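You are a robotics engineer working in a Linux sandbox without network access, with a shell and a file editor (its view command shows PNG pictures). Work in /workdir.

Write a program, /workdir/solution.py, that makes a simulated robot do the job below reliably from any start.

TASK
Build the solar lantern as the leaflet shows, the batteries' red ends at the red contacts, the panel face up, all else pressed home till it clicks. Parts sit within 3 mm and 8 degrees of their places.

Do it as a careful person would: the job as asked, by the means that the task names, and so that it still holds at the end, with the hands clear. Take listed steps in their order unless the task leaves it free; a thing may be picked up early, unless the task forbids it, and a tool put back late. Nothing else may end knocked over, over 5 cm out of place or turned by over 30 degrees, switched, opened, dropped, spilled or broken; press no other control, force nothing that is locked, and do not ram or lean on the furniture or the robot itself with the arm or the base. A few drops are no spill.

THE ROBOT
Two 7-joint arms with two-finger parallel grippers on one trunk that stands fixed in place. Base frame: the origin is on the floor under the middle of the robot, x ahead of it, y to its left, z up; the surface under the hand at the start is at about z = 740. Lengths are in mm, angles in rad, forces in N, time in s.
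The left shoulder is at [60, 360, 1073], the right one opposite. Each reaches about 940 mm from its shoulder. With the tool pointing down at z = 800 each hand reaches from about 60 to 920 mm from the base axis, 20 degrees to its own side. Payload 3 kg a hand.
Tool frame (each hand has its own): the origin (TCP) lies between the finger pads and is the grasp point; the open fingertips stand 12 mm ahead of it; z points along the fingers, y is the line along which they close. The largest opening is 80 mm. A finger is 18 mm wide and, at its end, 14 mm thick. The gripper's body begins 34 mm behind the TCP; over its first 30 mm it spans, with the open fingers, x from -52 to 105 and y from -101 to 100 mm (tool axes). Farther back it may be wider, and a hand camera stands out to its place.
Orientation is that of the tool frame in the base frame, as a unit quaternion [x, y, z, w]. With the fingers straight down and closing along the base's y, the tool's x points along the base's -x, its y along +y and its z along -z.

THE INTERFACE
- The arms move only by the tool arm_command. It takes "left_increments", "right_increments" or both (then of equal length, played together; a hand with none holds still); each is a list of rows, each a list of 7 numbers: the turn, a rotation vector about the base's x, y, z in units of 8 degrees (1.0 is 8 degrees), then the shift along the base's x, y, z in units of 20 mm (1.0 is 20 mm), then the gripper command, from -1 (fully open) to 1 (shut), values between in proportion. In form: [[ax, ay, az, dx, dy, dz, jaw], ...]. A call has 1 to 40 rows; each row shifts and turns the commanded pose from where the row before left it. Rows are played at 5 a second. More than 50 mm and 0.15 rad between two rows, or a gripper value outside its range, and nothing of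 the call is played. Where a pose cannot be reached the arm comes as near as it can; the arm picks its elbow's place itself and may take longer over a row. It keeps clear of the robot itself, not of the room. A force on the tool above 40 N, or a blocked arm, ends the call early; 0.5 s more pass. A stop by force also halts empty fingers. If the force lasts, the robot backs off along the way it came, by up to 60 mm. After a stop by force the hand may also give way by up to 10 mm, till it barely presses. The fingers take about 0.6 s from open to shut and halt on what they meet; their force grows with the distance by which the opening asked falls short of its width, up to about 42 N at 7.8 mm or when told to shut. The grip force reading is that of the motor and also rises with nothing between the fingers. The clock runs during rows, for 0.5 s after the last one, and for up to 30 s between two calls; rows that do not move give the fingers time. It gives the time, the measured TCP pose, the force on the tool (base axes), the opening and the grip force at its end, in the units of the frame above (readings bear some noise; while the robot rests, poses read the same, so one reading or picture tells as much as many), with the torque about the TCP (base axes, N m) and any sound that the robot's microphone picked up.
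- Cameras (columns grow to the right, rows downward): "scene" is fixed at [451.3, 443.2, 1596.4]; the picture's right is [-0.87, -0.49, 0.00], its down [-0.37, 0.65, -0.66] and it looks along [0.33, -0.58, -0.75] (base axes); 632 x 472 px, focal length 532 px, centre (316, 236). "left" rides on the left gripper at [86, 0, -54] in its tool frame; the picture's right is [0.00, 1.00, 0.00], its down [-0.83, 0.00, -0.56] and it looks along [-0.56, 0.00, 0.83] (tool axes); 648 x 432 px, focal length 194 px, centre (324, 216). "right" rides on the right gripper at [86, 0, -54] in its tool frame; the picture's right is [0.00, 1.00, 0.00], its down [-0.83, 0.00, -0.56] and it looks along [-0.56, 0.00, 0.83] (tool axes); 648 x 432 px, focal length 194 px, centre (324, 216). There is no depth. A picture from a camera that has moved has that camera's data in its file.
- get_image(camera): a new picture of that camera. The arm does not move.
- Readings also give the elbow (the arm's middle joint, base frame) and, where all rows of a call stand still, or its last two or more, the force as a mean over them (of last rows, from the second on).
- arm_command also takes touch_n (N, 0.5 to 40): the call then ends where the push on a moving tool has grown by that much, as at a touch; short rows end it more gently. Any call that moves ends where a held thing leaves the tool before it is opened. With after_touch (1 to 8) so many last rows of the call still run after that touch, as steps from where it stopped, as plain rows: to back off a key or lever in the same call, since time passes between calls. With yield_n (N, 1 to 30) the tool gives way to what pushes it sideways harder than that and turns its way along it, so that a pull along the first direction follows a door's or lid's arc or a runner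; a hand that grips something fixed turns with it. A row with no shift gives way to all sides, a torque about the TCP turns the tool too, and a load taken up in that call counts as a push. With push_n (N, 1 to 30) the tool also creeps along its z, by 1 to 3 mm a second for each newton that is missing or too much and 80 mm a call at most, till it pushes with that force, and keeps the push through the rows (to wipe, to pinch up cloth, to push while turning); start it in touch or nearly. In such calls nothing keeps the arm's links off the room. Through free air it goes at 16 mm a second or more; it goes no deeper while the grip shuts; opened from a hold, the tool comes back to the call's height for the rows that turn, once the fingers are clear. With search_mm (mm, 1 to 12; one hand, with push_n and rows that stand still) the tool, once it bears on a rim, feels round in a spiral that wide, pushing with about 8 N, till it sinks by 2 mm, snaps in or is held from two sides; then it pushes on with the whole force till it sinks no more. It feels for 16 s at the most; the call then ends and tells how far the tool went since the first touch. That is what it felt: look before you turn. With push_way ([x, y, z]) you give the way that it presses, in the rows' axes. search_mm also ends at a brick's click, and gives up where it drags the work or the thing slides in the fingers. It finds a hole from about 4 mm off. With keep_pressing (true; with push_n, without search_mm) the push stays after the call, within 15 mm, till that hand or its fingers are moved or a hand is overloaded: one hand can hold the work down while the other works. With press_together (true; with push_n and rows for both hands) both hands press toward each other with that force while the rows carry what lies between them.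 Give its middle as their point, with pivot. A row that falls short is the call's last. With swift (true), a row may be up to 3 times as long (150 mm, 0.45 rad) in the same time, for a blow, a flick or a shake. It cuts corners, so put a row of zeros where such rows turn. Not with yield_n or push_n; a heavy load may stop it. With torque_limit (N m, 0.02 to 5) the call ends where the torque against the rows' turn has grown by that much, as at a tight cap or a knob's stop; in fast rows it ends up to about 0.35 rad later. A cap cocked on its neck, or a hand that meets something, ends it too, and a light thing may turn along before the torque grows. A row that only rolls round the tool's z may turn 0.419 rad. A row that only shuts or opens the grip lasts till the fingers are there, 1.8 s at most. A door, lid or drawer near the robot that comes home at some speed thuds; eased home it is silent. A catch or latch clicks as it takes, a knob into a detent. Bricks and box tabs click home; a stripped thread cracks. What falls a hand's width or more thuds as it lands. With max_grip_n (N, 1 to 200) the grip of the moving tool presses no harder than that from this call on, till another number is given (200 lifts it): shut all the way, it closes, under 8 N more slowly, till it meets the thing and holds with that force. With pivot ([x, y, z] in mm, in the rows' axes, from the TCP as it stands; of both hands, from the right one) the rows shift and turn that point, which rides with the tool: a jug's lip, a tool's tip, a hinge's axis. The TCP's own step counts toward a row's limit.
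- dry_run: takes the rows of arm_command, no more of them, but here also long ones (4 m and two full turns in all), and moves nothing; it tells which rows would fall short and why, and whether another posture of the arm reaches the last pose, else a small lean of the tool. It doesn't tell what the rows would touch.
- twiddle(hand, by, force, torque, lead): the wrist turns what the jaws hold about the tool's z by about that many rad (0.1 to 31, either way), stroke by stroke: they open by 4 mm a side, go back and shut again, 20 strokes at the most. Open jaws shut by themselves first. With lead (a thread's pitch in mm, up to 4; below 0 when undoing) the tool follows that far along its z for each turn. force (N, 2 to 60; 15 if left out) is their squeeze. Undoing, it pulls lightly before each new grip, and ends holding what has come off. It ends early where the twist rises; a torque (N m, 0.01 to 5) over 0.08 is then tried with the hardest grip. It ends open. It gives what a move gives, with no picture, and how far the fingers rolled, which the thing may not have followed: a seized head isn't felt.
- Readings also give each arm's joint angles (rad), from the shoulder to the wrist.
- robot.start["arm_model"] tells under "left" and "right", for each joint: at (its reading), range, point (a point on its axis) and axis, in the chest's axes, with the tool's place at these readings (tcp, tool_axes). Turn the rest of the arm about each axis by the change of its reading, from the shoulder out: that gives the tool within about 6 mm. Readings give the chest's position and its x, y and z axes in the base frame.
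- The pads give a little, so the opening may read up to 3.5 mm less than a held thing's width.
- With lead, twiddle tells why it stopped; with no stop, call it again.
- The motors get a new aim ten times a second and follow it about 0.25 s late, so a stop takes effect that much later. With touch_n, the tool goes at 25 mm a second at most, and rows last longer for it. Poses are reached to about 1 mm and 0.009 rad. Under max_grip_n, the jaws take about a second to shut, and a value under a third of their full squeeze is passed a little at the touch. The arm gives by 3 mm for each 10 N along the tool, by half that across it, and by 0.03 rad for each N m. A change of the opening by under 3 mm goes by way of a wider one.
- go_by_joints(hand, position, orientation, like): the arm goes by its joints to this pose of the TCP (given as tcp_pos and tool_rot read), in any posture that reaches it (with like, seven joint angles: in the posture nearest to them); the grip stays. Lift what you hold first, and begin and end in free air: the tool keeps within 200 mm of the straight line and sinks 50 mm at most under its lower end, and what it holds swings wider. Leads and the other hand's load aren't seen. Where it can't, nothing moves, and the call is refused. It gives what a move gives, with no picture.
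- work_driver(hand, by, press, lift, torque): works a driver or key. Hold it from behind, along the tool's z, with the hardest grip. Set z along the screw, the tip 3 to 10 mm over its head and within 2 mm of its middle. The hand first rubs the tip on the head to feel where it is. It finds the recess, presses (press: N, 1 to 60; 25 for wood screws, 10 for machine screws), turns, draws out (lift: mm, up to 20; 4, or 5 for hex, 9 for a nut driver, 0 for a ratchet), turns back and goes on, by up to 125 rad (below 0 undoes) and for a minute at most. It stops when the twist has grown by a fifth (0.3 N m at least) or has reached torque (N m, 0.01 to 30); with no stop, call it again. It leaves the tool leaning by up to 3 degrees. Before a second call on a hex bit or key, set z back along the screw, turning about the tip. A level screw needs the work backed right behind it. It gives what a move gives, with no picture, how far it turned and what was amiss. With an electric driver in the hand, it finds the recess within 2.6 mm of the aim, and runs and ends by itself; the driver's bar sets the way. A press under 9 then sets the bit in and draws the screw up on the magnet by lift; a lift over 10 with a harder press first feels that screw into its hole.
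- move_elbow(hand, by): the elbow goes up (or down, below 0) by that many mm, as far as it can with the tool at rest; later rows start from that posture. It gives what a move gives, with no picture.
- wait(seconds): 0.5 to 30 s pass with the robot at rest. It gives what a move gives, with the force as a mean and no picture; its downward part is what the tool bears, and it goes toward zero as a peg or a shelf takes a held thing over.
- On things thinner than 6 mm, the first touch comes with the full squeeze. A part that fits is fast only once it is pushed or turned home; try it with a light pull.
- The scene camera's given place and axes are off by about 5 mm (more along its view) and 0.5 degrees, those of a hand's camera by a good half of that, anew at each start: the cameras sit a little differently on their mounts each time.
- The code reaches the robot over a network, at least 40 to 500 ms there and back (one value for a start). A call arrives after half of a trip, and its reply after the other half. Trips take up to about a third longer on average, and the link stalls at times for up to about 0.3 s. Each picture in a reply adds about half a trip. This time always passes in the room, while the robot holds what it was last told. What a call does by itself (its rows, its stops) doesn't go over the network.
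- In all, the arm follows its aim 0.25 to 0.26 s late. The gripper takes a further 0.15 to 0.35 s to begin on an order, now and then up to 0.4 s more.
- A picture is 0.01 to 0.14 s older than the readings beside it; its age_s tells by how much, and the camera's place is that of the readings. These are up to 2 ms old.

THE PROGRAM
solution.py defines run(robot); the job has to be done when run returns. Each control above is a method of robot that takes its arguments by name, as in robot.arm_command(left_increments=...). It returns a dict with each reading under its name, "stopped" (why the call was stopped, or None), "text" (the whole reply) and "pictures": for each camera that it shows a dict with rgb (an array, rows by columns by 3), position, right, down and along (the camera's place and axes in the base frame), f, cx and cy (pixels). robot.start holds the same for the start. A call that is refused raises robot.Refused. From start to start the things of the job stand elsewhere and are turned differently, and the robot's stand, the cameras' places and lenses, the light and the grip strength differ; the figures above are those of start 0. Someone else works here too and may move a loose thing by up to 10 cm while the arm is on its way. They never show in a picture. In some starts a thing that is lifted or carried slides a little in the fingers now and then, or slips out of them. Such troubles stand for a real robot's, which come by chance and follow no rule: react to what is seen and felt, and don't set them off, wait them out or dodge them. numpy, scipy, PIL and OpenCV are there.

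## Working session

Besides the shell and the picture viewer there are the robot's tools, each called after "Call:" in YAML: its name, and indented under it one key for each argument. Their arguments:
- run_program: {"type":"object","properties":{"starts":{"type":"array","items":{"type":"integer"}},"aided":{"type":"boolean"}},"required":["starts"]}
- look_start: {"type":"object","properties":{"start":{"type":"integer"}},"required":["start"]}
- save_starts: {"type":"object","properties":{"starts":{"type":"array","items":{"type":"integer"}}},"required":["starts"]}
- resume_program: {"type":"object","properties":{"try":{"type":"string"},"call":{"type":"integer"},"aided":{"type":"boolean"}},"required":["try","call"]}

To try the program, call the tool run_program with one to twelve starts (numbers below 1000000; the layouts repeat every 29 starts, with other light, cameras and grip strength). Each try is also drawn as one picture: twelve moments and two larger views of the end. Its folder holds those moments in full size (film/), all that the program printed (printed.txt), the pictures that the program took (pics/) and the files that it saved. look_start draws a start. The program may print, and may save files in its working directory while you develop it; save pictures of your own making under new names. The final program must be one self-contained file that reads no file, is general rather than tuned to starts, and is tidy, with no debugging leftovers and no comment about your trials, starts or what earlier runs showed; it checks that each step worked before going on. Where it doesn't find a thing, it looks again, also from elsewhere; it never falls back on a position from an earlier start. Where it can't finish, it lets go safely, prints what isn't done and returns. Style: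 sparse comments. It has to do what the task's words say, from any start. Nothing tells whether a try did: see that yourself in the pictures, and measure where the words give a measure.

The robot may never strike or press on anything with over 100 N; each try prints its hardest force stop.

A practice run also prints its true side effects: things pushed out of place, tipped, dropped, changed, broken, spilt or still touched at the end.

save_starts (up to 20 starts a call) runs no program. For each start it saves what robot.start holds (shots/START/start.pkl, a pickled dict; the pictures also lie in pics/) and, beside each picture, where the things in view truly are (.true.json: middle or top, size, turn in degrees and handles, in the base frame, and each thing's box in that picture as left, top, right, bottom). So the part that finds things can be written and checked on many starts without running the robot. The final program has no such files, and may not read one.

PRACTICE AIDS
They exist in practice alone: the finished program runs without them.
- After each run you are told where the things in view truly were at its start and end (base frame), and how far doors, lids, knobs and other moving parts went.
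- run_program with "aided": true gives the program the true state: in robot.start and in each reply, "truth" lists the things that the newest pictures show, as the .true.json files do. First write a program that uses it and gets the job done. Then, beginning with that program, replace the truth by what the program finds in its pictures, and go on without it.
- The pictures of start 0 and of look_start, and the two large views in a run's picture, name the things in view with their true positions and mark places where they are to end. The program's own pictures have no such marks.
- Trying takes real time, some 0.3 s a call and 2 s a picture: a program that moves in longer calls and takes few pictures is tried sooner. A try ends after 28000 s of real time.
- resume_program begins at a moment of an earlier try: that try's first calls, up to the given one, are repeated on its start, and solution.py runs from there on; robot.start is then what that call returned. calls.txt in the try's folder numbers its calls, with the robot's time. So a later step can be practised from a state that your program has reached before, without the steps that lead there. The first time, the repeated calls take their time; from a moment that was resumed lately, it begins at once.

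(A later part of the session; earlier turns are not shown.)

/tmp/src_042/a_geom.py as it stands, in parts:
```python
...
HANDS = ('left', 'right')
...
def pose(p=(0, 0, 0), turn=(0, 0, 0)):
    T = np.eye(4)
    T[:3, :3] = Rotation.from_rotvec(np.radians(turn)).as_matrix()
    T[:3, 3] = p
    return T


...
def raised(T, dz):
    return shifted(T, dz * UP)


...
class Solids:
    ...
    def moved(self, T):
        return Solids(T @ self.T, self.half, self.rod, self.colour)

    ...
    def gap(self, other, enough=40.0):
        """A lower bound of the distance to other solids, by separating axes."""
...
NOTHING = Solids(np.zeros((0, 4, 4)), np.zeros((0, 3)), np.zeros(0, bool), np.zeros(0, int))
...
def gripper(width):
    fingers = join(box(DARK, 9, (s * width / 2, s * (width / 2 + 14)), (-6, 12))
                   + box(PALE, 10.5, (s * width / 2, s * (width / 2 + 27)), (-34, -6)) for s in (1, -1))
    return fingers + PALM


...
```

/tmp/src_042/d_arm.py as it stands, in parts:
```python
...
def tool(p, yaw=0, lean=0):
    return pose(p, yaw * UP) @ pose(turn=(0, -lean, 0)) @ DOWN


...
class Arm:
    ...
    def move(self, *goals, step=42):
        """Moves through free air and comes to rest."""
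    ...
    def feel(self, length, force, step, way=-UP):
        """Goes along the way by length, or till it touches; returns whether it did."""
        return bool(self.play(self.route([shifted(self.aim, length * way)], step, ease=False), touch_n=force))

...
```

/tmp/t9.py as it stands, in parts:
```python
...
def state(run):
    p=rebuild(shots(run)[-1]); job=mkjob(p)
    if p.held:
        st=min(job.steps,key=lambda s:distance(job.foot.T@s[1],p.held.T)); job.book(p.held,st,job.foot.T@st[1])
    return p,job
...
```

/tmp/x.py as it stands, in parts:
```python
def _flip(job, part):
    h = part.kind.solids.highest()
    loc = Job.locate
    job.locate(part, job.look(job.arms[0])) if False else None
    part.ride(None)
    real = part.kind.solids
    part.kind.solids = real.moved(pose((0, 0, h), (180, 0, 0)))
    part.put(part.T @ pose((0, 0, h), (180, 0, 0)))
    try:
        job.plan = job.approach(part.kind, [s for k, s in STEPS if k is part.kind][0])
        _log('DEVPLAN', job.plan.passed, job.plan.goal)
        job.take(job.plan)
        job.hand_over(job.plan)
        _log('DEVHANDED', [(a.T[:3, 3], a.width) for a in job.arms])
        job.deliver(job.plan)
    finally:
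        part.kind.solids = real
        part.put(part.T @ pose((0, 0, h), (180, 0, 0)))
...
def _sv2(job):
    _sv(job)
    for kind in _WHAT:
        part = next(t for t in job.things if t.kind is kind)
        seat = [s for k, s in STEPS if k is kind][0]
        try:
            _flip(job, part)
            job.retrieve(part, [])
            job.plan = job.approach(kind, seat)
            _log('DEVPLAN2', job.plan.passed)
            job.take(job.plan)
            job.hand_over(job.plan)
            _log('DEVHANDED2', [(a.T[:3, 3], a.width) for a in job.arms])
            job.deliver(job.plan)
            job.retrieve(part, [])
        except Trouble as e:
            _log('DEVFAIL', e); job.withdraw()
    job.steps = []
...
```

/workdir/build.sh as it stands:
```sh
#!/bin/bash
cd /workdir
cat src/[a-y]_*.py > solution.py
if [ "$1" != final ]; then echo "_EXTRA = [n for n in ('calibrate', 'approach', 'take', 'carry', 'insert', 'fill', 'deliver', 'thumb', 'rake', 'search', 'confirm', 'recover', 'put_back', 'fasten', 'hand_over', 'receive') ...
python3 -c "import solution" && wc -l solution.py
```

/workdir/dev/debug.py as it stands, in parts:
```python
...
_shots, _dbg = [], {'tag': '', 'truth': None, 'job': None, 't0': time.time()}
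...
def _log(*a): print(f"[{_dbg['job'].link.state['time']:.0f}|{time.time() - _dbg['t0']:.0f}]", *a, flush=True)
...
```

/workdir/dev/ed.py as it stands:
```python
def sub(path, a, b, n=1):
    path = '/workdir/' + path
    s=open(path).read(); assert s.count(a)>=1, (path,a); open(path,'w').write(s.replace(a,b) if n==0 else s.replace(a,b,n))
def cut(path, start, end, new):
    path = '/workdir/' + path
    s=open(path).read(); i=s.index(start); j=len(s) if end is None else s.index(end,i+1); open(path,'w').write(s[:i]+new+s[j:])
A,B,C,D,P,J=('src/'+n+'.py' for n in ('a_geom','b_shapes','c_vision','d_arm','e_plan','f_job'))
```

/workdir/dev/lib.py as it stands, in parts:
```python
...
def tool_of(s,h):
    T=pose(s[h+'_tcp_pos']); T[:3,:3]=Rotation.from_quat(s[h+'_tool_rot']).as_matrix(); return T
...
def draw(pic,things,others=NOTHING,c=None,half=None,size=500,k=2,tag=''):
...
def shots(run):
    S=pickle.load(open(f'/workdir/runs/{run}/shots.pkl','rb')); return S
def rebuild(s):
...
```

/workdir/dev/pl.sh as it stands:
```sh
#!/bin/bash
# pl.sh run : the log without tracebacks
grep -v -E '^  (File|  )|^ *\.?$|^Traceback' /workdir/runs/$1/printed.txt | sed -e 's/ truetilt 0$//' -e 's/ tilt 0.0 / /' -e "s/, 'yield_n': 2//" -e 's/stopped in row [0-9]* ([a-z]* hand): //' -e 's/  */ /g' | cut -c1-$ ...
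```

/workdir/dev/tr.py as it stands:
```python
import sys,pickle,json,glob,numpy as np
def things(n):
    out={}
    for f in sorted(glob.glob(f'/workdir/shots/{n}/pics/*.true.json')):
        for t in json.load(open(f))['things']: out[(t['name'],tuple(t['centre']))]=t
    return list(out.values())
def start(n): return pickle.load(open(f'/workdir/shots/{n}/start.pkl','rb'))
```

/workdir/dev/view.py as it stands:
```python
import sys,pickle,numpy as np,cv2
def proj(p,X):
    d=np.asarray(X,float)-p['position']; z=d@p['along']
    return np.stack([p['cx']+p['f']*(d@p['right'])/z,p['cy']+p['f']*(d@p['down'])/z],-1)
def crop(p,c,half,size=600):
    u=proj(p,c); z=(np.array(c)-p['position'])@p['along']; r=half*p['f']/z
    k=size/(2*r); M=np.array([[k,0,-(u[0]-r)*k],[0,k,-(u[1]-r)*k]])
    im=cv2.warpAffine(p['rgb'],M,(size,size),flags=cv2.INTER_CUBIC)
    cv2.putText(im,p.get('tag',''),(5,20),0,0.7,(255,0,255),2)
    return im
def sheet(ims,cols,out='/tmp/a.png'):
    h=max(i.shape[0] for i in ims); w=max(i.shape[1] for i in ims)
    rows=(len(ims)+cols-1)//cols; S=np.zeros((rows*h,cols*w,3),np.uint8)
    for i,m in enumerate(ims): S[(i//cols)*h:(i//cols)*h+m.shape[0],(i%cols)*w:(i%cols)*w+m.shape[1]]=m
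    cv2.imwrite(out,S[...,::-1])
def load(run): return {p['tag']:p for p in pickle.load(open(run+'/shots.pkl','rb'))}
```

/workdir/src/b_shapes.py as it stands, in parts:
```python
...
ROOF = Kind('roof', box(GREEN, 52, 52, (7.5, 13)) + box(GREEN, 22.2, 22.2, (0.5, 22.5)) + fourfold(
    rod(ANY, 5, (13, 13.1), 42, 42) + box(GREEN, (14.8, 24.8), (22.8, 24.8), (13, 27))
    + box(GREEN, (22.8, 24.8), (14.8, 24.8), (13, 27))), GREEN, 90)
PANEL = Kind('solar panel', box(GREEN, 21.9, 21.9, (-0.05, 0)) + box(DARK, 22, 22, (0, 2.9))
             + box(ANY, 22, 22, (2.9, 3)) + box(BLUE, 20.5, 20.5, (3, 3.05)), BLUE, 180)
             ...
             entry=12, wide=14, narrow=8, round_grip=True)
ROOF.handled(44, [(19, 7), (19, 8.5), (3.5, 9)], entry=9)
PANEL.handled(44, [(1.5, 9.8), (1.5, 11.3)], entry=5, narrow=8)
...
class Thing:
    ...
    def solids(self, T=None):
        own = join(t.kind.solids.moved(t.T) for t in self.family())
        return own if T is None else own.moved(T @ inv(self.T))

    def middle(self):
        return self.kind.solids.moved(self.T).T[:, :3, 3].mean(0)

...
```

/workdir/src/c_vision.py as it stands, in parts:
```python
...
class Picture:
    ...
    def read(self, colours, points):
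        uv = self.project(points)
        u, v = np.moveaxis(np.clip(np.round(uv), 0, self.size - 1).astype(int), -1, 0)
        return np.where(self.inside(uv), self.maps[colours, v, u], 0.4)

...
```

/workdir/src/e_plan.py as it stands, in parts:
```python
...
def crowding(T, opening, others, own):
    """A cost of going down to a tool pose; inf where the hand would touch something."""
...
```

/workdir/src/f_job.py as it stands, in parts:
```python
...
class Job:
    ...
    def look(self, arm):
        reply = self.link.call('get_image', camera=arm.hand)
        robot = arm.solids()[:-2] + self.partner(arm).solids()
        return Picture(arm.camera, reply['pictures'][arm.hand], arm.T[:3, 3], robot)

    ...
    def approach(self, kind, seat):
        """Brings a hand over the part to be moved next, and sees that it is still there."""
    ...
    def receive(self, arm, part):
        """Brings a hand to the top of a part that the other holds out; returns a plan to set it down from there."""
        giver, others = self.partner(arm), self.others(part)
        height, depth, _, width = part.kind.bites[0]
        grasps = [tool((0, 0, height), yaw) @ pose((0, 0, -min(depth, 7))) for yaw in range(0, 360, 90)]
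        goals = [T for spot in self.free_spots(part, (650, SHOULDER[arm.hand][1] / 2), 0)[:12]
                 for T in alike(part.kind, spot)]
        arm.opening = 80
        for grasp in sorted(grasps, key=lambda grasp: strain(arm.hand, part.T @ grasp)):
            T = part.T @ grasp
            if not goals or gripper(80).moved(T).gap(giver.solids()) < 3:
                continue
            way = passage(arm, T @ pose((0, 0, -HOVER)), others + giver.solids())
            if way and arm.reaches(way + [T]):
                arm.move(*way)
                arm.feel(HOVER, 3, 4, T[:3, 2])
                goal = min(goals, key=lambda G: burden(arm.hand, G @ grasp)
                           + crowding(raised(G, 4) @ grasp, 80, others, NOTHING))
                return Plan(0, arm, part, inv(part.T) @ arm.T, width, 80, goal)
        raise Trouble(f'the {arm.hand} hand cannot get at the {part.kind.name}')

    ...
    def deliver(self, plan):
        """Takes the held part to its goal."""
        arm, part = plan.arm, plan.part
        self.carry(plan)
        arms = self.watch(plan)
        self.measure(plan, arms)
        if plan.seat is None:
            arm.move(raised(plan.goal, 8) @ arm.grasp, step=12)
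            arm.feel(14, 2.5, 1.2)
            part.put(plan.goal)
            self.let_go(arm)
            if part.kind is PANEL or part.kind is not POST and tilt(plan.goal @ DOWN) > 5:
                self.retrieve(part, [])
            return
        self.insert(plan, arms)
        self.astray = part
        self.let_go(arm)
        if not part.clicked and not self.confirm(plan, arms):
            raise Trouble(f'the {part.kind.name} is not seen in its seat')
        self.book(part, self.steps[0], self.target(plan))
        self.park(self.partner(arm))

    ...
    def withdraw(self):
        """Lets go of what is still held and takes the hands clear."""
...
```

```bash
cd /workdir && for s in 3 12; do echo == $s; dev/pl.sh 043_start$s 210 | tail -n +10 | grep -v -E "pic [0-9]+ (sure|foot)|UNFOLD|watch|^ *\[|max_grip" ;  dev/pl.sh 043_start$s 190 | tail -n +10 | grep -E "DEV|TROUBLE|PLAN|RETR|dry|#|held" | head -60; done
```

```text
== 3
[50|80] PLAN solar panel right last=False cost 19.2 lean 40 then 50 tilted 90 to [570. 0. 980.] call 25
[70|92] DEVPLAN True [[ -1. -0. 0. 570.]
[72|96] #31 r {'touch_n': 4} at [626.5, 64.5, 766.4] F [0.0, -0.2, 0.4] w 60.1 
[95|132] #38 l {'touch_n': 3} at [569.8, 9.0, 980.2] F [0.0, -0.1, -0.2] w 79.9 
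[119|158] DEVHANDED [(array([570.1, 8.8, 980.2]), 42.8), (array([ 429.6, -480.3, 1009.8]), 80.1)]
[140|191] held 0.66 w 42.8 slid [ 0.3 -6.7 12.9] [-104.2 -104. -38.3] solar panel at [675. 298.5 793. ] yaw 0.2 tilt 0.4 ERR [0. 0.5 1. ] yaw 0.2 truetilt 180
[144|197] #54 l {'touch_n': 2.5} at [675.9, 299.9, 752.4] F [0.6, 0.4, 0.4] w 42.8 touch; t
[178|245] RETRIEVED solar panel at [675.6 298.6 740.8] yaw 90.2 tilt 0.6 ERR [ 0.6 -0.4 -0.2] yaw -89.8 truetilt 180
[225|303] RETRIEVED solar panel at [675.5 298.6 741.5] yaw -179.7 tilt 180.0 ERR [ 0.5 -0.4 0.5] yaw 0.3 truetilt 180
[225|313] PLAN solar panel left last=False cost 32.3 lean 0 then 90 tilted 90 to [570. 0. 980.] call 84
[311|391] RETRIEVED solar panel at [642.4 226. 741.5] yaw -90.0 tilt 180.0 ERR [-0.6 -0. 0.5] yaw 90.0 truetilt 180
[311|403] PLAN solar panel left last=False cost 33.4 lean 0 then 90 tilted 90 to [570. 0. 980.] call 114
[339|416] DEVPLAN2 True
[341|419] #120 l {'touch_n': 4} at [642.4, 225.5, 755.7] F [0.0, -0.1, 0.0] w 59.8 
[364|451] #127 r {'touch_n': 3} at [571.3, -8.2, 979.6] F [-0.5, -0.6, -0.6] w 80.1 
[388|474] TROUBLE in hand_over the right hand missed the solar panel
[388|474] DEVFAIL the right hand missed the solar panel
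[397|491] #135 l {'touch_n': 2.5} at [642.5, 225.3, 753.1] F [0.5, 0.8, 0.2] w 42.9 touch; 
[412|502] PLAN panel frame right last=False cost 22.6 lean 25 then 65 tilted 90 to [570. 0. 980.] call 140
[422|511] DEVPLAN True [[ 1. 0. 0. 570.]
[424|514] #146 r {'touch_n': 4} at [585.2, -399.4, 757.7] F [0.2, -0.8, 0.2] w 72.0 
[452|558] #157 l {'touch_n': 3} at [570.2, 12.5, 980.5] F [0.1, 0.5, -0.4] w 80.0 
[472|581] DEVHANDED [(array([570. , 12.3, 980.6]), 57.4), (array([ 429.6, -480.2, 1010.4]), 79.7)]
[489|612] held 0.85 w 57.4 slid [-1. -0.5 13.1] [-113. -113.3 -24.2] panel frame at [763.6 298.1 845.6] yaw -90.2 tilt 0.7
[494|622] #171 l {'touch_n': 2.5} at [764.6, 300.5, 755.2] F [0.0, 0.8, -0.5] w 57.4 touch; t
[501|629] dry right hand would fall short: row 2, 3, 4, 5, 6, 7, 8, 9, 10 (row 2: the arm would meet the other arm; short by 69.0 mm and 0.052 rad; another posture of the arm reaches the las
[532|680] RETRIEVED panel frame at [764.8 299.8 748.5] yaw 90.2 tilt 180.0
[532|695] PLAN panel frame left last=False cost 24.1 lean 20 then 70 tilted 90 to [570. 0. 980.] call 189
[563|708] DEVPLAN2 True
[565|711] #195 l {'touch_n': 4} at [765.5, 298.0, 757.9] F [0.2, 0.8, -0.2] w 71.5 
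[588|747] #203 r {'touch_n': 3} at [570.1, -15.1, 978.5] F [0.0, -0.4, -0.3] w 79.7 
[608|770] DEVHANDED2 [(array([ 429.7, 419.6, 1011. ]), 79.4), (array([570.1, -15.4, 978.3]), 57.3)]
[623|798] held 0.86 w 57.3 slid [-0. 1.1 14.3] [ 117.1 -116.1 20.3] panel frame at [ 645.2 -180.9 805.7] yaw 0.1 tilt 0.2
[628|806] #217 r {'touch_n': 2.5} at [643.4, -179.2, 756.0] F [-0.9, 0.2, 0.3] w 57.3 touch; 
[635|809] dry left hand would fall short: row 2, 3, 4, 5, 6, 7, 8 (row 2: the arm would meet the other arm; short by 77.0 mm and 0.087 rad; another posture of the arm reaches the last pose)
[664|853] RETRIEVED panel frame at [ 644.9 -179.2 748.5] yaw 0.1 tilt 0.0
== 12
[53|73] PLAN solar panel left last=False cost 18.5 lean 40 then 50 tilted 90 to [570. 0. 980.] call 27
[62|83] DEVPLAN True [[ 0. -1. 0. 570.]
[63|86] #33 l {'touch_n': 4} at [595.8, 77.8, 766.2] F [0.0, -0.2, -0.6] w 59.8 
[81|115] #40 r {'touch_n': 3} at [570.8, -7.4, 978.5] F [-0.6, 0.6, -0.9] w 79.9 
[98|132] DEVHANDED [(array([ 430.2, 420.3, 1008.9]), 80.1), (array([571.2, -7.5, 978.1]), 43.3)]
[112|156] held 0.65 w 43.3 slid [ 2.3 6.2 12.9] [ 104.1 -103.5 37.1] solar panel at [ 585. -150. 798.4] yaw -0.4 tilt 1.1 ERR [0. 0. 1.4] yaw -0.4 truetilt 179
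[115|162] #54 r {'touch_n': 2.5} at [585.6, -152.2, 752.4] F [0.2, 0.7, -0.3] w 43.3 touch; 
[143|207] RETRIEVED solar panel at [ 584.7 -150.9 741. ] yaw -179.8 tilt 0.7 ERR [-0.3 -0.9 -0. ] yaw 0.2 truetilt 180
[186|259] RETRIEVED solar panel at [ 584.7 -150.8 741.5] yaw 90.2 tilt 180.0 ERR [-0.3 -0.8 0.5] yaw -89.8 truetilt 180
[186|271] PLAN solar panel right last=False cost 32.3 lean 0 then 90 tilted 90 to [570. 0. 980.] call 84
[217|286] DEVPLAN2 True
[218|289] #91 r {'touch_n': 4} at [585.1, -151.0, 755.2] F [-0.7, -0.5, 0.0] w 59.9 
[244|319] #102 l {'touch_n': 3} at [570.4, 6.8, 979.6] F [0.5, 0.1, -0.9] w 80.1 
[261|334] DEVHANDED2 [(array([570.3, 6.6, 979.6]), 43.3), (array([ 429.8, -479.7, 1010.5]), 79.9)]
[277|360] held 0.71 w 43.3 slid [ 5.1 -0. 16.6] [ 126.2 -126.8 -1.6] solar panel at [729.9 298.1 791.1] yaw 0.0 tilt 1.8 ERR [-0.1 0.1 1.1] yaw -90.0
[280|364] #117 l {'touch_n': 2.5} at [739.7, 298.9, 752.2] F [0.4, -0.2, 0.8] w 43.3 touch; t
[313|412] RETRIEVED solar panel at [734.8 298.9 741.5] yaw 90.4 ERR [-0.2 -0.1 0.5] yaw 0.4
[356|470] RETRIEVED solar panel at [734.4 298.8 741.6] yaw 90.4 ERR [-0.6 -0.2 0.6] yaw 0.4
[382|490] PLAN panel frame right last=False cost 23.4 lean 25 then 65 tilted 90 to [570. 0. 980.] call 150
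[389|497] DEVPLAN True [[ -1. -0. 0. 570.]
[390|500] #156 r {'touch_n': 4} at [705.0, -438.5, 758.1] F [0.3, -0.4, 0.1] w 71.9 
[422|553] #169 l {'touch_n': 3} at [570.5, 14.7, 980.2] F [0.3, -0.1, 0.9] w 80.0 
[442|575] DEVHANDED [(array([570.5, 15. , 980.2]), 57.7), (array([ 430.1, -479.8, 1010.1]), 79.3)]
[455|597] held 0.77 w 57.7 slid [ 1.4 -2.8 11.9] [-113.7 -112.9 -25.3] panel frame at [735.1 179.7 846.8] yaw -179.7 tilt 0.4 ERR [ 0.1 -0.3 1.8] yaw 0.3 truetilt 179
[459|605] #184 l {'touch_n': 2.5} at [735.7, 179.9, 755.8] F [-0.4, -0.3, 0.6] w 57.7 touch; t
[496|662] RETRIEVED panel frame at [734.2 179. 748.5] yaw -90.3 tilt 180.0 ERR [-0.8 -1. 0.5] yaw 0.7 truetilt 180
[496|676] PLAN panel frame left last=False cost 23.5 lean 25 then 65 tilted 90 to [570. 0. 980.] call 202
[529|693] DEVPLAN2 True
[530|696] #209 l {'touch_n': 4} at [730.9, 180.8, 758.1] F [-0.3, 0.6, 0.0] w 71.9 
[552|731] #216 r {'touch_n': 3} at [568.7, -15.9, 980.7] F [0.0, 0.3, -0.3] w 79.3 
[569|751] DEVHANDED2 [(array([ 429.5, 420.4, 1010.3]), 79.5), (array([568.5, -16. , 980.8]), 57.3)]
[581|778] held 0.81 w 57.3 slid [-1. 3.7 14.7] [ 113.4 -113.1 25.2] panel frame at [ 586. -147.9 806.4] yaw 0.3 tilt 0.3 ERR [-0. 0.1 0.4] yaw 0.3
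[584|784] #230 r {'touch_n': 2.5} at [584.3, -149.4, 756.4] F [0.8, 0.5, 0.3] w 57.3 touch; 
[613|827] RETRIEVED panel frame at [ 584.3 -150.5 748.5] yaw -0.2 ERR [ 0.3 -0.5 0.5] yaw -0.2
```

```bash
cd /workdir && sed -n '120,133p' runs/043_start3/calls.txt | cut -c1-330; ls runs/043_start3/film | head -20; dev/pl.sh 043_start3 220 | grep -A14 'RETRIEVED solar panel at \[675.5'
```

```text
120 342.9 s arm_command
121 344.7 s arm_command
122 346.7 s arm_command
123 348.6 s arm_command
124 355.1 s arm_command
125 355.6 s dry_run
126 364.1 s arm_command
127 368.6 s arm_command
128 374.5 s arm_command
129 376.0 s arm_command
130 379.1 s arm_command
131 379.6 s dry_run
132 388.1 s arm_command
133 394.2 s arm_command
00_0s.png
01_30s.png
02_60s.png
03_88s.png
04_128s.png
05_167s.png
06_221s.png
07_294s.png
08_369s.png
09_461s.png
10_581s.png
11_695s.png
[225|303] RETRIEVED solar panel at [675.5 298.6 741.5] yaw -179.7 tilt 180.0 ERR [ 0.5 -0.4 0.5] yaw 0.3 truetilt 180
[225|313] PLAN solar panel left last=False cost 32.3 lean 0 then 90 tilted 90 to [570. 0. 980.] call 84
[248|319] pic 23 sure 0.93 solar panel at [675.3 298.8 741.5] yaw -179.7 tilt 180.0 ERR [ 0.3 -0.2 0.5] yaw 0.3 truetilt 180
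[252|322] hunt 0.00 solar panel at [675.3 298.8 741.5] yaw -179.7 tilt 180.0 ERR [32.3 72.8 0.5] yaw 0.3 truetilt 180
[311|391] tumbled 0.81 pic 32 from [642.8 225. 749.2] solar panel at [642.4 226. 741.5] yaw -90.0 tilt 180.0 ERR [-0.6 -0. 0.5] yaw 90.0 truetilt 180
[311|391] hunt 0.00 solar panel at [642.4 226. 741.5] yaw -90.0 tilt 180.0 ERR [-0.6 -0. 0.5] yaw 90.0 truetilt 180
[311|391] RETRIEVED solar panel at [642.4 226. 741.5] yaw -90.0 tilt 180.0 ERR [-0.6 -0. 0.5] yaw 90.0 truetilt 180
[311|391] pic 32 sure 0.00 solar panel at [642.4 226. 741.5] yaw -90.0 tilt 180.0 ERR [-0.6 -0. 0.5] yaw 90.0 truetilt 180
[311|403] PLAN solar panel left last=False cost 33.4 lean 0 then 90 tilted 90 to [570. 0. 980.] call 114
[336|412] pic 33 sure 0.83 solar panel at [642.7 226.6 741.5] yaw -89.9 tilt 180.0 ERR [-0.3 0.6 0.5] yaw -89.9 truetilt 180
[339|416] pic 34 sure 0.54 solar panel at [642.3 225.4 741.5] yaw -90.1 tilt 180.0 ERR [-0.7 -0.6 0.5] yaw 89.9 truetilt 180
[339|416] DEVPLAN2 True
[341|419] #120 l {'touch_n': 4} at [642.4, 225.5, 755.7] F [0.0, -0.1, 0.0] w 59.8 
[364|451] #127 r {'touch_n': 3} at [571.3, -8.2, 979.6] F [-0.5, -0.6, -0.6] w 80.1 
[388|474] TROUBLE in hand_over the right hand missed the solar panel
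```

View /workdir/runs/043_start3/film.png

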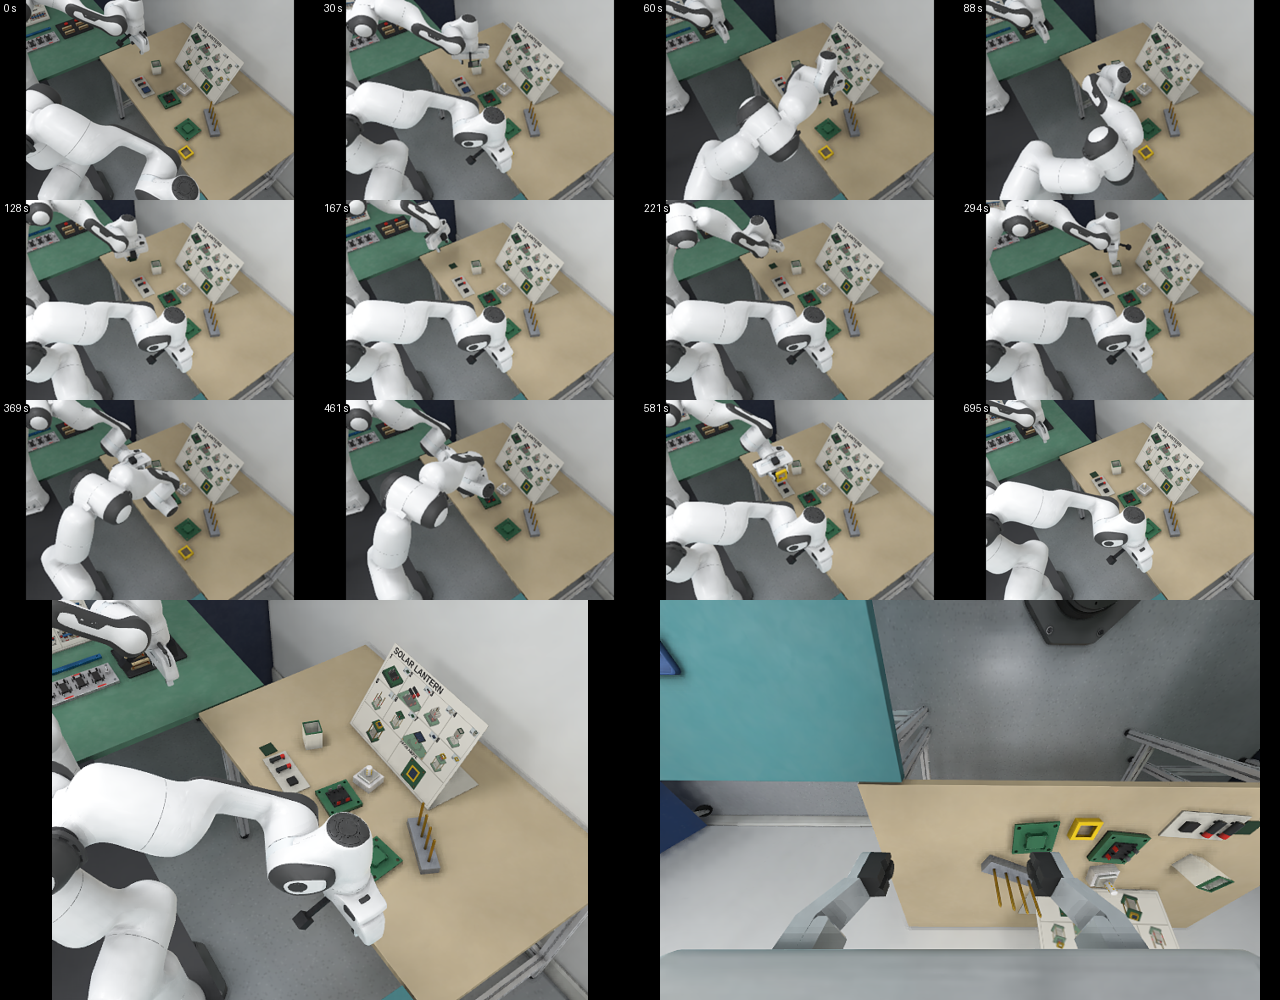

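```bash
cd /workdir && cat > /tmp/e.py <<'EOF'
exec(open('/workdir/dev/ed.py').read())
sub(J, """        grasps = [tool((0, 0, height), yaw) @ pose((0, 0, -min(depth, 7))) for yaw in range(0, 360, 90)]
""", """        grasps = [tool((0, 0, height + depth - 4.5 * (part.kind is PANEL)), yaw) for yaw in range(0, 360, 90)]
""")
sub(J, "crowding(raised(G, 4) @ grasp, 80, others, NOTHING))", "crowding(raised(G, 7) @ grasp, 80, others, NOTHING))")
sub(J, """            arm.move(raised(plan.goal, 8) @ arm.grasp, step=12)
            arm.feel(14, 2.5, 1.2)
""", """            arm.move(raised(plan.goal, 12) @ arm.grasp, step=12)
            arm.feel(18, 2.5, 1.2)
""")
EOF
python3 /tmp/e.py; cat >> dev/x_flip.py <<'EOF'
_jw = Arm.jaws
def _jw2(arm, opening, **k):
    if _dbg['tag'] == 'hand_over' and opening == 0: _dbg['job'].look(arm)
    r = _jw(arm, opening, **k)
    if _dbg['tag'] == 'hand_over':
        s = arm.state
        _log('DEVJAWS', arm.hand, opening, r, *[(s[h + '_tcp_pos'], s[h + '_grip_width'], s[h + '_wrist_force']) for h in HANDS])
        if opening == 0: _dbg['job'].look(arm)
    return r
Arm.jaws = _jw2
EOF
(cat dev/x_flip.py; echo "_WHAT = [PANEL, PANEL, ROOF, SHADE]") > /tmp/x.py; ./build.sh /tmp/x.py
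```

```text
2010 solution.py
```

Call:
run_program:
  starts: [3,20]
  aided: true

```text
start 3: the program ran to its end; ended at 880 s after 295 calls; force stops 0; side effects: none; picture: runs/044_start3/film.png
truly, at the start (base frame, mm): lantern foot middle [712.0, -67.0, 756.0], turned -97.0 degrees; lantern solar panel middle [633.0, 64.0, 756.0], turned -95.0 degrees; red-ended battery middle [642.0, 168.0, 753.0], turned -5.0 degrees; red-ended battery middle [638.0, 123.0, 753.0], turned -5.0 degrees; lamp unit middle [826.0, -57.0, 774.0], turned -79.0 degrees; opal shade middle [775.0, 173.0, 776.0], turned -111.0 degrees; corner post middle [837.0, -276.0, 804.0], turned -116.0 degrees; corner post middle [819.0, -312.0, 804.0], turned -116.0 degrees; corner post middle [801.0, -348.0, 804.0], turned -116.0 degrees; corner post middle [783.0, -384.0, 804.0], turned -116.0 degrees; lantern roof middle [676.0, -293.0, 754.0], turned -84.0 degrees; panel frame middle [585.0, -400.0, 748.0], turned -87.0 degrees; parts rest middle [637.0, 108.0, 747.0], turned -95.0 degrees; brake disc middle [230.0, -930.0, 748.0], turned 180.0 degrees; blue parts tray middle [225.0, -985.0, 745.0], turned 180.0 degrees; small solder spool middle [298.0, -1030.0, 760.0], turned 180.0 degrees
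truly, at the end (base frame, mm): lantern foot middle [712.0, -67.0, 756.0], turned -97.0 degrees; lantern solar panel middle [633.0, 66.0, 756.0], turned -95.0 degrees; red-ended battery middle [642.0, 168.0, 753.0], turned -5.0 degrees; red-ended battery middle [638.0, 123.0, 753.0], turned -5.0 degrees; lamp unit middle [826.0, -57.0, 774.0], turned -79.0 degrees; opal shade middle [675.0, 301.0, 776.0], turned 180.0 degrees; corner post middle [837.0, -276.0, 804.0], turned -116.0 degrees; corner post middle [819.0, -312.0, 804.0], turned -116.0 degrees; corner post middle [801.0, -348.0, 804.0], turned -116.0 degrees; corner post middle [783.0, -384.0, 804.0], turned -116.0 degrees; lantern roof middle [677.0, -294.0, 754.0], turned -85.0 degrees; panel frame middle [585.0, -400.0, 748.0], turned -87.0 degrees
                                                                                                                                                                                                                                                                                                                                                                                                                                                                                                                                                                                                                                                                                                                                                                                                                                                                                                                                                                                                                                                                                                                                                                                                                                                                                                                                                                                                                                                                                                                                                                                                                                   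                                                                                                                                                                                                                                                                                                                                                                                                                                                                                                                                                                                                                                                                                                                                                                                                                                                                                                                                                               .

start 20: the program ran to its end; ended at 3110 s after 1120 calls; force stops 0; side effects: none; picture: runs/044_start20/film.png
truly, at the start (base frame, mm): lantern foot middle [775.0, -73.0, 756.0], turned -90.0 degrees; lantern solar panel middle [632.0, 41.0, 756.0], turned -95.0 degrees; red-ended battery middle [641.0, 145.0, 753.0], turned -5.0 degrees; red-ended battery middle [637.0, 100.0, 753.0], turned -5.0 degrees; lamp unit middle [800.0, 43.0, 774.0], turned -87.0 degrees; opal shade middle [815.0, 169.0, 776.0], turned -114.0 degrees; corner post middle [859.0, -264.0, 804.0], turned -121.0 degrees; corner post middle [839.0, -298.0, 804.0], turned -121.0 degrees; corner post middle [818.0, -332.0, 804.0], turned -121.0 degrees; corner post middle [798.0, -367.0, 804.0], turned -121.0 degrees; lantern roof middle [670.0,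 -288.0, 754.0], turned -95.0 degrees; panel frame middle [686.0, -408.0, 748.0], turned -98.0 degrees; parts rest middle [636.0, 85.0, 747.0], turned -95.0 degrees; post holder middle [828.0, -315.0, 752.0], turned -121.0 degrees
truly, at the end (base frame, mm): lantern foot middle [775.0, -73.0, 756.0], turned -90.0 degrees; lantern solar panel middle [634.0, 40.0, 756.0], turned -89.0 degrees; red-ended battery middle [641.0, 145.0, 753.0], turned -5.0 degrees; red-ended battery middle [637.0, 100.0, 753.0], turned -5.0 degrees; lamp unit middle [800.0, 43.0, 774.0], turned -87.0 degrees; opal shade middle [646.0, 301.0, 776.0], turned -90.0 degrees; corner post middle [859.0, -264.0, 804.0], turned -121.0 degrees; corner post middle [839.0, -298.0, 804.0], turned -121.0 degrees; corner post middle [818.0, -332.0, 804.0], turned -121.0 degrees; corner post middle [798.0, -367.0, 804.0], turned -121.0 degrees; lantern roof middle [603.0, -241.0, 754.0], turned -99.0 degrees; panel frame middle [686.0, -408.0, 748.0], turned -98.0 degrees
                                                                                                                                                                                                                                                                                                                                                                                                                                                                                                                                                                                                                                                                                                                                                                                                                                                                                                                                                                                                                                                                                                                                                                                                                                                                                                                                                                                             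                                                                                                                                                                                                                                                                                                                                                                                                                                                                                                                                                                                                                                                                                                                                                                                                                                                                                                                                                                                                                                                                                                                                                                                                     .
```

```bash
cd /workdir && for s in 3 20; do echo == $s; dev/pl.sh 044_start$s 200 | tail -n +10 | grep -E "DEV[JF]|TROUBLE|PLAN |RETR|RAKED|held" | head -42; done
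```

```text
== 3
[50|84] PLAN solar panel right last=False cost 19.2 lean 40 then 50 tilted 90 to [570. 0. 980.] call 25
[69|98] DEVPLAN True [[ -1. -0. 0. 570.]
[109|160] DEVJAWS left 0 None ([568.5, 6.0, 980.0], 71.6, [-0.5, 0.1, -0.6]) ([568.5, -6.7, 985.9], 43.1, [0.8, 0.0, 0.8])
[112|165] DEVJAWS left 80 None ([568.6, 6.0, 980.1], 80.0, [0.2, 0.6, -0.8]) ([568.3, -6.5, 985.8], 43.4, [0.5, -0.2, -1.0])
[124|184] TROUBLE in hand_over the left hand missed the solar panel
[124|184] DEVFAIL the left hand missed the solar panel
[158|230] PLAN solar panel right last=True cost 1.6 lean 0 then 0 tilted 0 to [712.8 -66.5 870.3] call 56
[492|545] TROUBLE in retrieve cannot find the solar panel
[492|545] DEVFAIL cannot find the solar panel
[517|556] PLAN roof right last=False cost 19.6 lean 40 then 50 tilted 90 to [570. 0. 980.] call 169
[528|562] DEVPLAN True [[ 1. 0. 0. 570.]
[557|583] DEVJAWS left 0 None ([567.8, 31.7, 978.8], 46.4, [-0.2, -0.2, 0.5]) ([569.0, -4.4, 984.1], 43.7, [0.4, -0.5, -0.4])
[560|586] DEVJAWS left 80 None ([567.9, 31.7, 978.8], 79.7, [0.5, -0.4, -0.6]) ([569.0, -4.3, 984.0], 43.7, [0.0, 0.2, -0.5])
[570|593] TROUBLE in hand_over the left hand missed the roof
[570|593] DEVFAIL the left hand missed the roof
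[594|610] PLAN shade left last=False cost 20.8 lean 40 then 50 tilted 90 to [570. 0. 980.] call 197
[605|619] DEVPLAN True [[ -0. 1. 0. 570.]
[635|652] DEVJAWS right 0 None ([569.5, -11.5, 979.3], 53.8, [0.6, -0.1, 3.8]) ([567.0, -57.4, 979.2], 53.6, [0.3, -0.1, 0.0])
[637|655] DEVJAWS left 80 None ([569.7, -11.5, 978.0], 79.8, [0.0, -1.8, -0.2]) ([567.2, -57.6, 979.9], 53.6, [-0.3, -0.2, 0.1])
[670|704] held 0.78 w 53.6 slid [-1.7 -1.2 45.2] [ 104.6 -103.8 37.5] shade at [ 643.2 -181.8 832.2] yaw 0.1 tilt 0.4 ERR [0.2 0.2 1.2] yaw 0.1 truetilt 180
[713|756] RETRIEVED shade at [ 645.6 -179.3 776. ] yaw 0.1 tilt 180.0 ERR [-0.4 -0.3 -0. ] yaw 0.1 truetilt 180
[713|771] PLAN shade right last=False cost 20.7 lean 40 then 50 tilted 90 to [570. 0. 980.] call 245
[777|817] DEVJAWS left 0 None ([569.5, 56.4, 978.9], 53.7, [0.2, -0.7, 0.2]) ([570.9, 11.7, 978.1], 54.0, [-0.2, 0.3, 1.1])
[779|821] DEVJAWS right 80 None ([569.6, 56.5, 979.1], 53.7, [-0.4, 0.1, -0.2]) ([570.9, 11.7, 978.0], 79.7, [-0.1, -0.1, 0.1])
[803|858] held 0.84 w 53.7 slid [-1.5 0.2 44. ] [-104.1 -103.8 -37.7] shade at [674.7 298.2 827.5] yaw 0.4 tilt 0.8 ERR [ 0.7 -0.8 0.5] yaw 0.4 truetilt 1
[849|913] RETRIEVED shade at [675.2 300.6 776. ] yaw -0.4 ERR [ 0.2 -0.4 0. ] yaw -0.4
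== 20
[56|82] PLAN solar panel left last=False cost 18.6 lean 40 then 50 tilted 90 to [570. 0. 980.] call 27
[66|94] DEVPLAN True [[ 0. -1. 0. 570.]
[98|144] DEVJAWS right 0 None ([570.8, 5.9, 985.2], 43.0, [2.2, -0.6, -0.4]) ([571.1, -5.1, 978.7], 70.7, [-3.8, 0.3, 1.0])
[100|148] DEVJAWS right 80 None ([570.0, 5.5, 985.3], 43.0, [0.0, 0.4, -0.1]) ([572.7, -5.4, 978.6], 79.9, [1.1, -0.3, -0.6])
[111|167] TROUBLE in hand_over the right hand missed the solar panel
[111|167] DEVFAIL the right hand missed the solar panel
[134|200] PLAN solar panel right last=True cost 2.2 lean 0 then 0 tilted 0 to [774.7 -73.2 870.3] call 55
[463|530] RETRIEVED solar panel at [632.9 38.7 756. ] yaw -90.7 tilt 3.3 ERR [-1.1 -1.3 0. ] yaw -1.7
[485|539] PLAN solar panel right last=True cost 2.4 lean 3 then 0 tilted 0 to [774.7 -73.2 870.3] call 174
[788|838] RETRIEVED solar panel at [633.3 40. 756.3] yaw -89.5 tilt 0.8 ERR [-0.7 0. 0.3] yaw -0.5
[788|847] PLAN solar panel right last=True cost 2.2 lean 1 then 0 tilted 0 to [774.7 -73.2 870.3] call 285
[1111|1118] RETRIEVED solar panel at [632.8 38.1 755.9] yaw -89.7 tilt 3.6 ERR [-1.2 -1.9 -0.1] yaw -0.7
[1111|1124] PLAN solar panel right last=True cost 2.4 lean 4 then 0 tilted 0 to [774.7 -73.2 870.3] call 394
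[1423|1437] RETRIEVED solar panel at [633.4 39.9 756. ] yaw -89.6 tilt 0.3 ERR [-0.6 -0.1 -0. ] yaw -0.6
[1423|1445] PLAN solar panel right last=True cost 2.2 lean 5 then 5 tilted 0 to [774.7 -73.2 870.3] call 505
[1740|1761] RETRIEVED solar panel at [632.7 41.9 756.9] yaw 0.5 tilt 2.7 ERR [-1.3 1.9 0.9] yaw 89.5
[1740|1767] PLAN solar panel right last=True cost 2.5 lean 3 then 0 tilted 0 to [774.7 -73.2 870.3] call 617
[2050|2060] RETRIEVED solar panel at [633.5 40.1 756.1] yaw 90.5 tilt 0.6 ERR [-0.5 0.1 0.1] yaw -0.5
[2069|2073] PLAN solar panel right last=True cost 2.2 lean 1 then 0 tilted 0 to [774.7 -73.2 870.3] call 734
[2363|2370] RETRIEVED solar panel at [633.4 40.1 756. ] yaw 90.4 tilt 0.5 ERR [-0.6 0.1 -0. ] yaw -0.6
[2363|2379] PLAN solar panel right last=True cost 2.2 lean 1 then 0 tilted 0 to [774.7 -73.2 870.3] call 844
[2679|2684] RETRIEVED solar panel at [ 815.8 -330.5 741.6] yaw 148.3 tilt 180.0 ERR [ 181.8 -370.5 -14.4] yaw 57.3
[2679|2694] RAKED False
[2754|2746] TROUBLE in approach no way to bring the solar panel to its place
[2754|2746] DEVFAIL no way to bring the solar panel to its place
[2758|2750] PLAN roof right last=False cost 19.6 lean 40 then 50 tilted 90 to [570. 0. 980.] call 987
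[2768|2762] PLAN roof right last=False cost 19.5 lean 40 then 50 tilted 90 to [570. 0. 980.] call 992
[2775|2767] DEVPLAN True [[ 1. 0. 0. 570.]
[2805|2796] DEVJAWS left 0 None ([569.4, 31.5, 980.6], 46.4, [-0.4, 0.5, 0.2]) ([570.1, -4.5, 985.6], 43.4, [-1.0, 0.5, -0.6])
[2807|2799] DEVJAWS left 80 None ([569.4, 31.5, 980.6], 80.2, [-1.4, -0.5, 0.3]) ([570.2, -4.6, 985.6], 43.4, [-1.1, 0.5, 0.4])
[2816|2809] TROUBLE in hand_over the left hand missed the roof
[2816|2809] DEVFAIL the left hand missed the roof
[2839|2837] PLAN shade left last=False cost 21.7 lean 40 then 50 tilted 90 to [570. 0. 980.] call 1022
[2849|2846] DEVPLAN True [[ -0. 1. 0. 570.]
[2878|2892] DEVJAWS right 0 None ([569.7, -12.9, 980.9], 53.5, [0.1, 0.5, -1.3]) ([569.1, -59.0, 978.7], 53.8, [-0.1, -0.4, 0.5])
[2880|2895] DEVJAWS left 80 None ([569.7, -12.9, 980.9], 79.4, [-0.5, 0.0, -0.3]) ([569.1, -58.9, 978.5], 53.8, [0.8, 0.3, -0.5])
[2909|2944] held 0.89 w 53.8 slid [-0.1 0.2 46. ] [ 104.1 -104. 37.7] shade at [615.8 -90.2 824.6] yaw -0.0 tilt 0.7 ERR [-0.2 -0.2 0.6] yaw -0.0 truetilt 179
[2952|3008] RETRIEVED shade at [613. -90.7 776. ] yaw 90.2 tilt 180.0 ERR [ 0. 0.3 -0. ] yaw 0.2 truetilt 180
[2952|3024] PLAN shade right last=False cost 20.6 lean 40 then 50 tilted 90 to [570. 0. 980.] call 1071
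[3011|3074] DEVJAWS left 0 None ([569.8, 57.3, 979.9], 53.6, [-1.0, 0.1, 0.3]) ([569.5, 12.8, 980.9], 53.5, [0.9, -0.2, 0.3])
[3012|3078] DEVJAWS right 80 None ([569.9, 57.3, 979.8], 53.6, [0.7, -0.1, 0.6]) ([569.6, 12.8, 980.8], 79.7, [-0.9, -0.2, -0.8])
[3038|3117] held 0.81 w 53.6 slid [-0.4 -0.5 42.7] [-169.1 -0.2 -61.3] shade at [644.2 299.2 828.1] yaw -0.1 tilt 0.6 ERR [ 0.2 -0.8 2.1] yaw -0.1
```

```bash
cd /workdir && export OMP_NUM_THREADS=1; cat > /tmp/v.py <<'EOF'
exec(open('/workdir/dev/lib.py').read())
S=shots('044_start3'); I=[i for i,s in enumerate(S) if s['tag'].endswith('hand_over')]
ims=[]
for i in I[:4]:
    p=rebuild(S[i]); im=draw(p,[p.held],NOTHING,p.held.middle(),70,600,tag=str(i)); ims.append(im)
    a=[gripper(p.state[h+'_grip_width']).moved(tool_of(p.state,h)) for h in HANDS]; print(a[0].gap(a[1]))
cv2.imwrite('/tmp/o.png',np.vstack([np.hstack(ims[:2]),np.hstack(ims[2:4])])[...,::-1])
EOF
python3 /tmp/v.py
```

```text
3.642672697562297
0.22289511487920421
31.450617711998376
22.4494990424433
```

View /tmp/o.png

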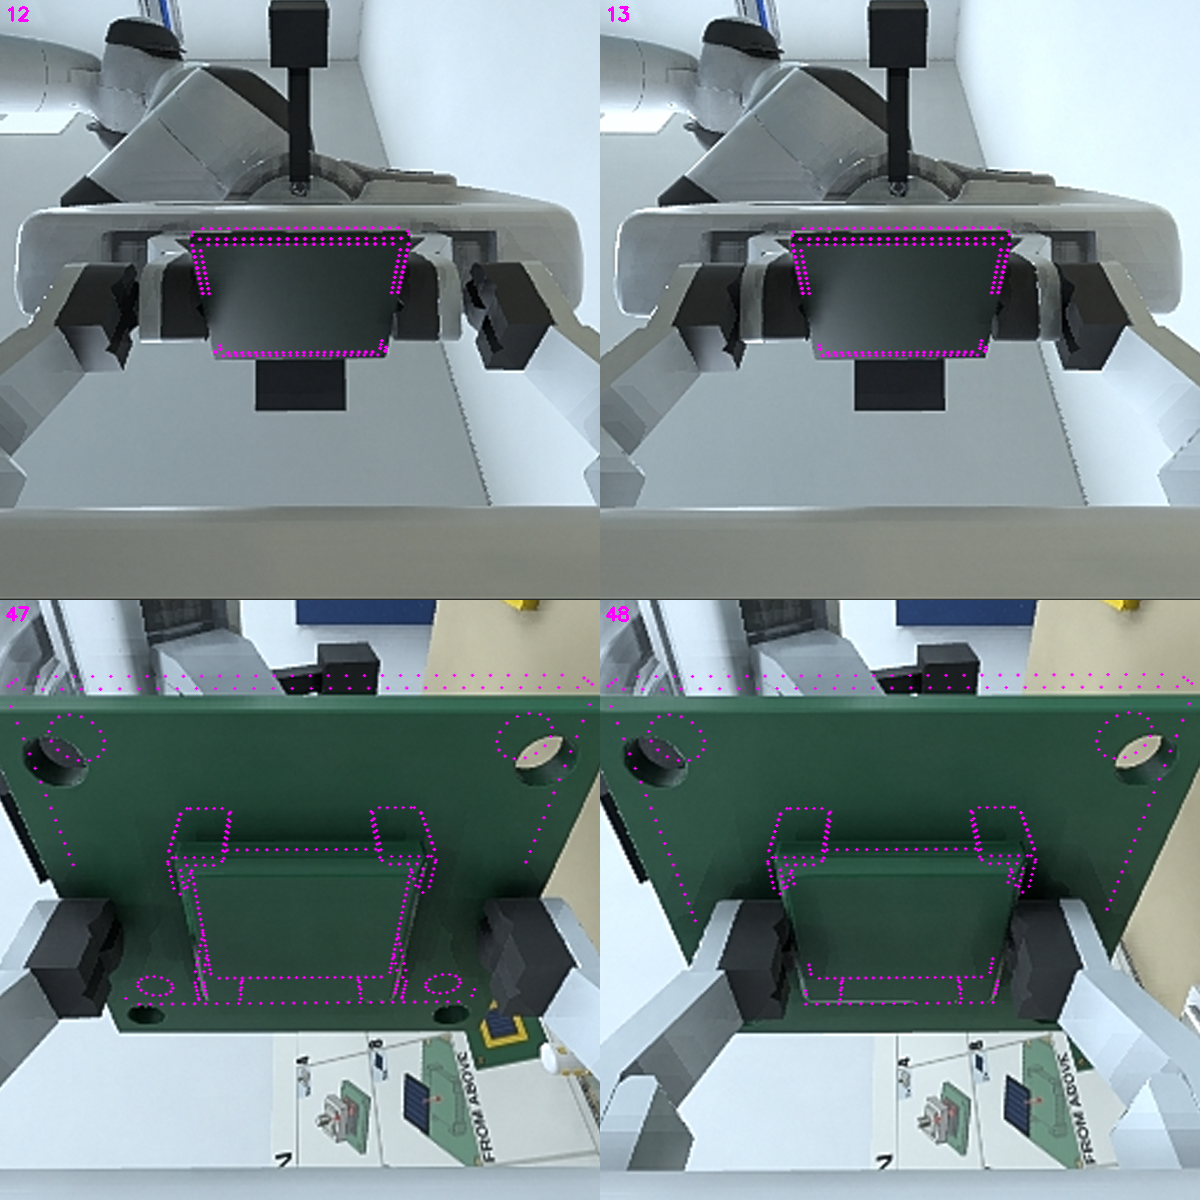

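```bash
cd /workdir && dev/pl.sh 044_start20 200 | grep -B14 'RETRIEVED solar panel at \[ 815' | cut -c1-150; cat > /tmp/e.py <<'EOF'
exec(open('/workdir/dev/ed.py').read())
sub(J, "gripper(80).moved(T).gap(giver.solids()) < 3", "(gripper(80) + gripper(width)).moved(T).gap(giver.solids()) < 3")
sub(B, "(3.5, 9)], entry=9)", "(3.5, 9, 0, 47)], entry=9)")
EOF
python3 /tmp/e.py
```

```text
[2417|2425] hunt 0.00 solar panel at [633.4 40.1 756.4] yaw 90.4 tilt 0.6 ERR [-0.6 0.1 0.4] yaw -0.6
[2440|2435] UNFOLD left [-0.07, -0.456, -0.091, 2.7, -0.056, 0.895, -0.12]
[2459|2463] tumbled 0.53 pic 239 from [ 800. -303.5 753.4] solar panel at [632.7 38. 756. ] yaw 90.2 tilt 3.5 ERR [-1.3 -2. 0. ] yaw -0.8
[2459|2463] hunt 0.00 solar panel at [632.7 38. 756. ] yaw 90.2 tilt 3.5 ERR [-1.3 -2. 0. ] yaw -0.8
[2505|2504] tumbled 0.54 pic 243 from [ 805.9 -300.9 749. ] solar panel at [ 815.8 -330.5 741.6] yaw 148.3 tilt 180.0 ERR [ 181.8 -370.5 -14.4] yaw 57
[2505|2504] hunt 0.00 solar panel at [ 815.8 -330.5 741.6] yaw 148.3 tilt 180.0 ERR [ 181.8 -370.5 -14.4] yaw 57.3
[2594|2592] tumbled 0.53 pic 253 from [634.4 40.1 761.8] solar panel at [633.4 40. 756.3] yaw 90.3 tilt 0.5 ERR [-0.6 0. 0.3] yaw -0.7
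[2594|2592] hunt 0.00 solar panel at [633.4 40. 756.3] yaw 90.3 tilt 0.5 ERR [-0.6 0. 0.3] yaw -0.7
[2617|2606] UNFOLD left [-0.068, -0.454, -0.096, 2.7, -0.051, 0.892, -0.122]
[2637|2638] tumbled 0.44 pic 257 from [ 797.6 -125.6 744.3] solar panel at [631.7 38.5 755.6] yaw 86.4 tilt 3.7 ERR [-2.3 -1.5 -0.4] yaw -4.6
[2637|2638] hunt 0.00 solar panel at [631.7 38.5 755.6] yaw 86.4 tilt 3.7 ERR [-2.3 -1.5 -0.4] yaw -4.6
[2661|2655] UNFOLD right [-0.134, -0.412, -0.182, 2.662, -0.094, 0.887, -0.241]
[2679|2684] tumbled 0.51 pic 261 from [637.7 38.1 762. ] solar panel at [632.7 41.5 756.2] yaw 90.4 tilt 0.3 ERR [-1.3 1.5 0.2] yaw -0.6
[2679|2684] hunt 0.00 solar panel at [632.7 41.5 756.2] yaw 90.4 tilt 0.3 ERR [-1.3 1.5 0.2] yaw -0.6
[2679|2684] RETRIEVED solar panel at [ 815.8 -330.5 741.6] yaw 148.3 tilt 180.0 ERR [ 181.8 -370.5 -14.4] yaw 57.3
```

```bash
cd /workdir && python3 - <<'EOF'
exec(open('/workdir/dev/ed.py').read())
sub('dev/x_flip.py', "    try:\n        job.plan = job.approach(part.kind", "    bites = list(part.kind.bites)\n    if part.kind is ROOF: ROOF.bites[0] = (19, 7, 0, 46); ROOF.bites[2] = (6, 7, 0, 45)\n    try:\n        job.plan = job.approach(part.kind")
sub('dev/x_flip.py', "        part.kind.solids = real\n", "        part.kind.solids = real; part.kind.bites = bites\n")
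sub('dev/x_flip.py', "job.withdraw()", "job.withdraw(); break")
EOF
(cat dev/x_flip.py; echo "_WHAT = [PANEL, ROOF, FRAME]") > /tmp/x.py; ./build.sh /tmp/x.py
```

```text
2012 solution.py
```

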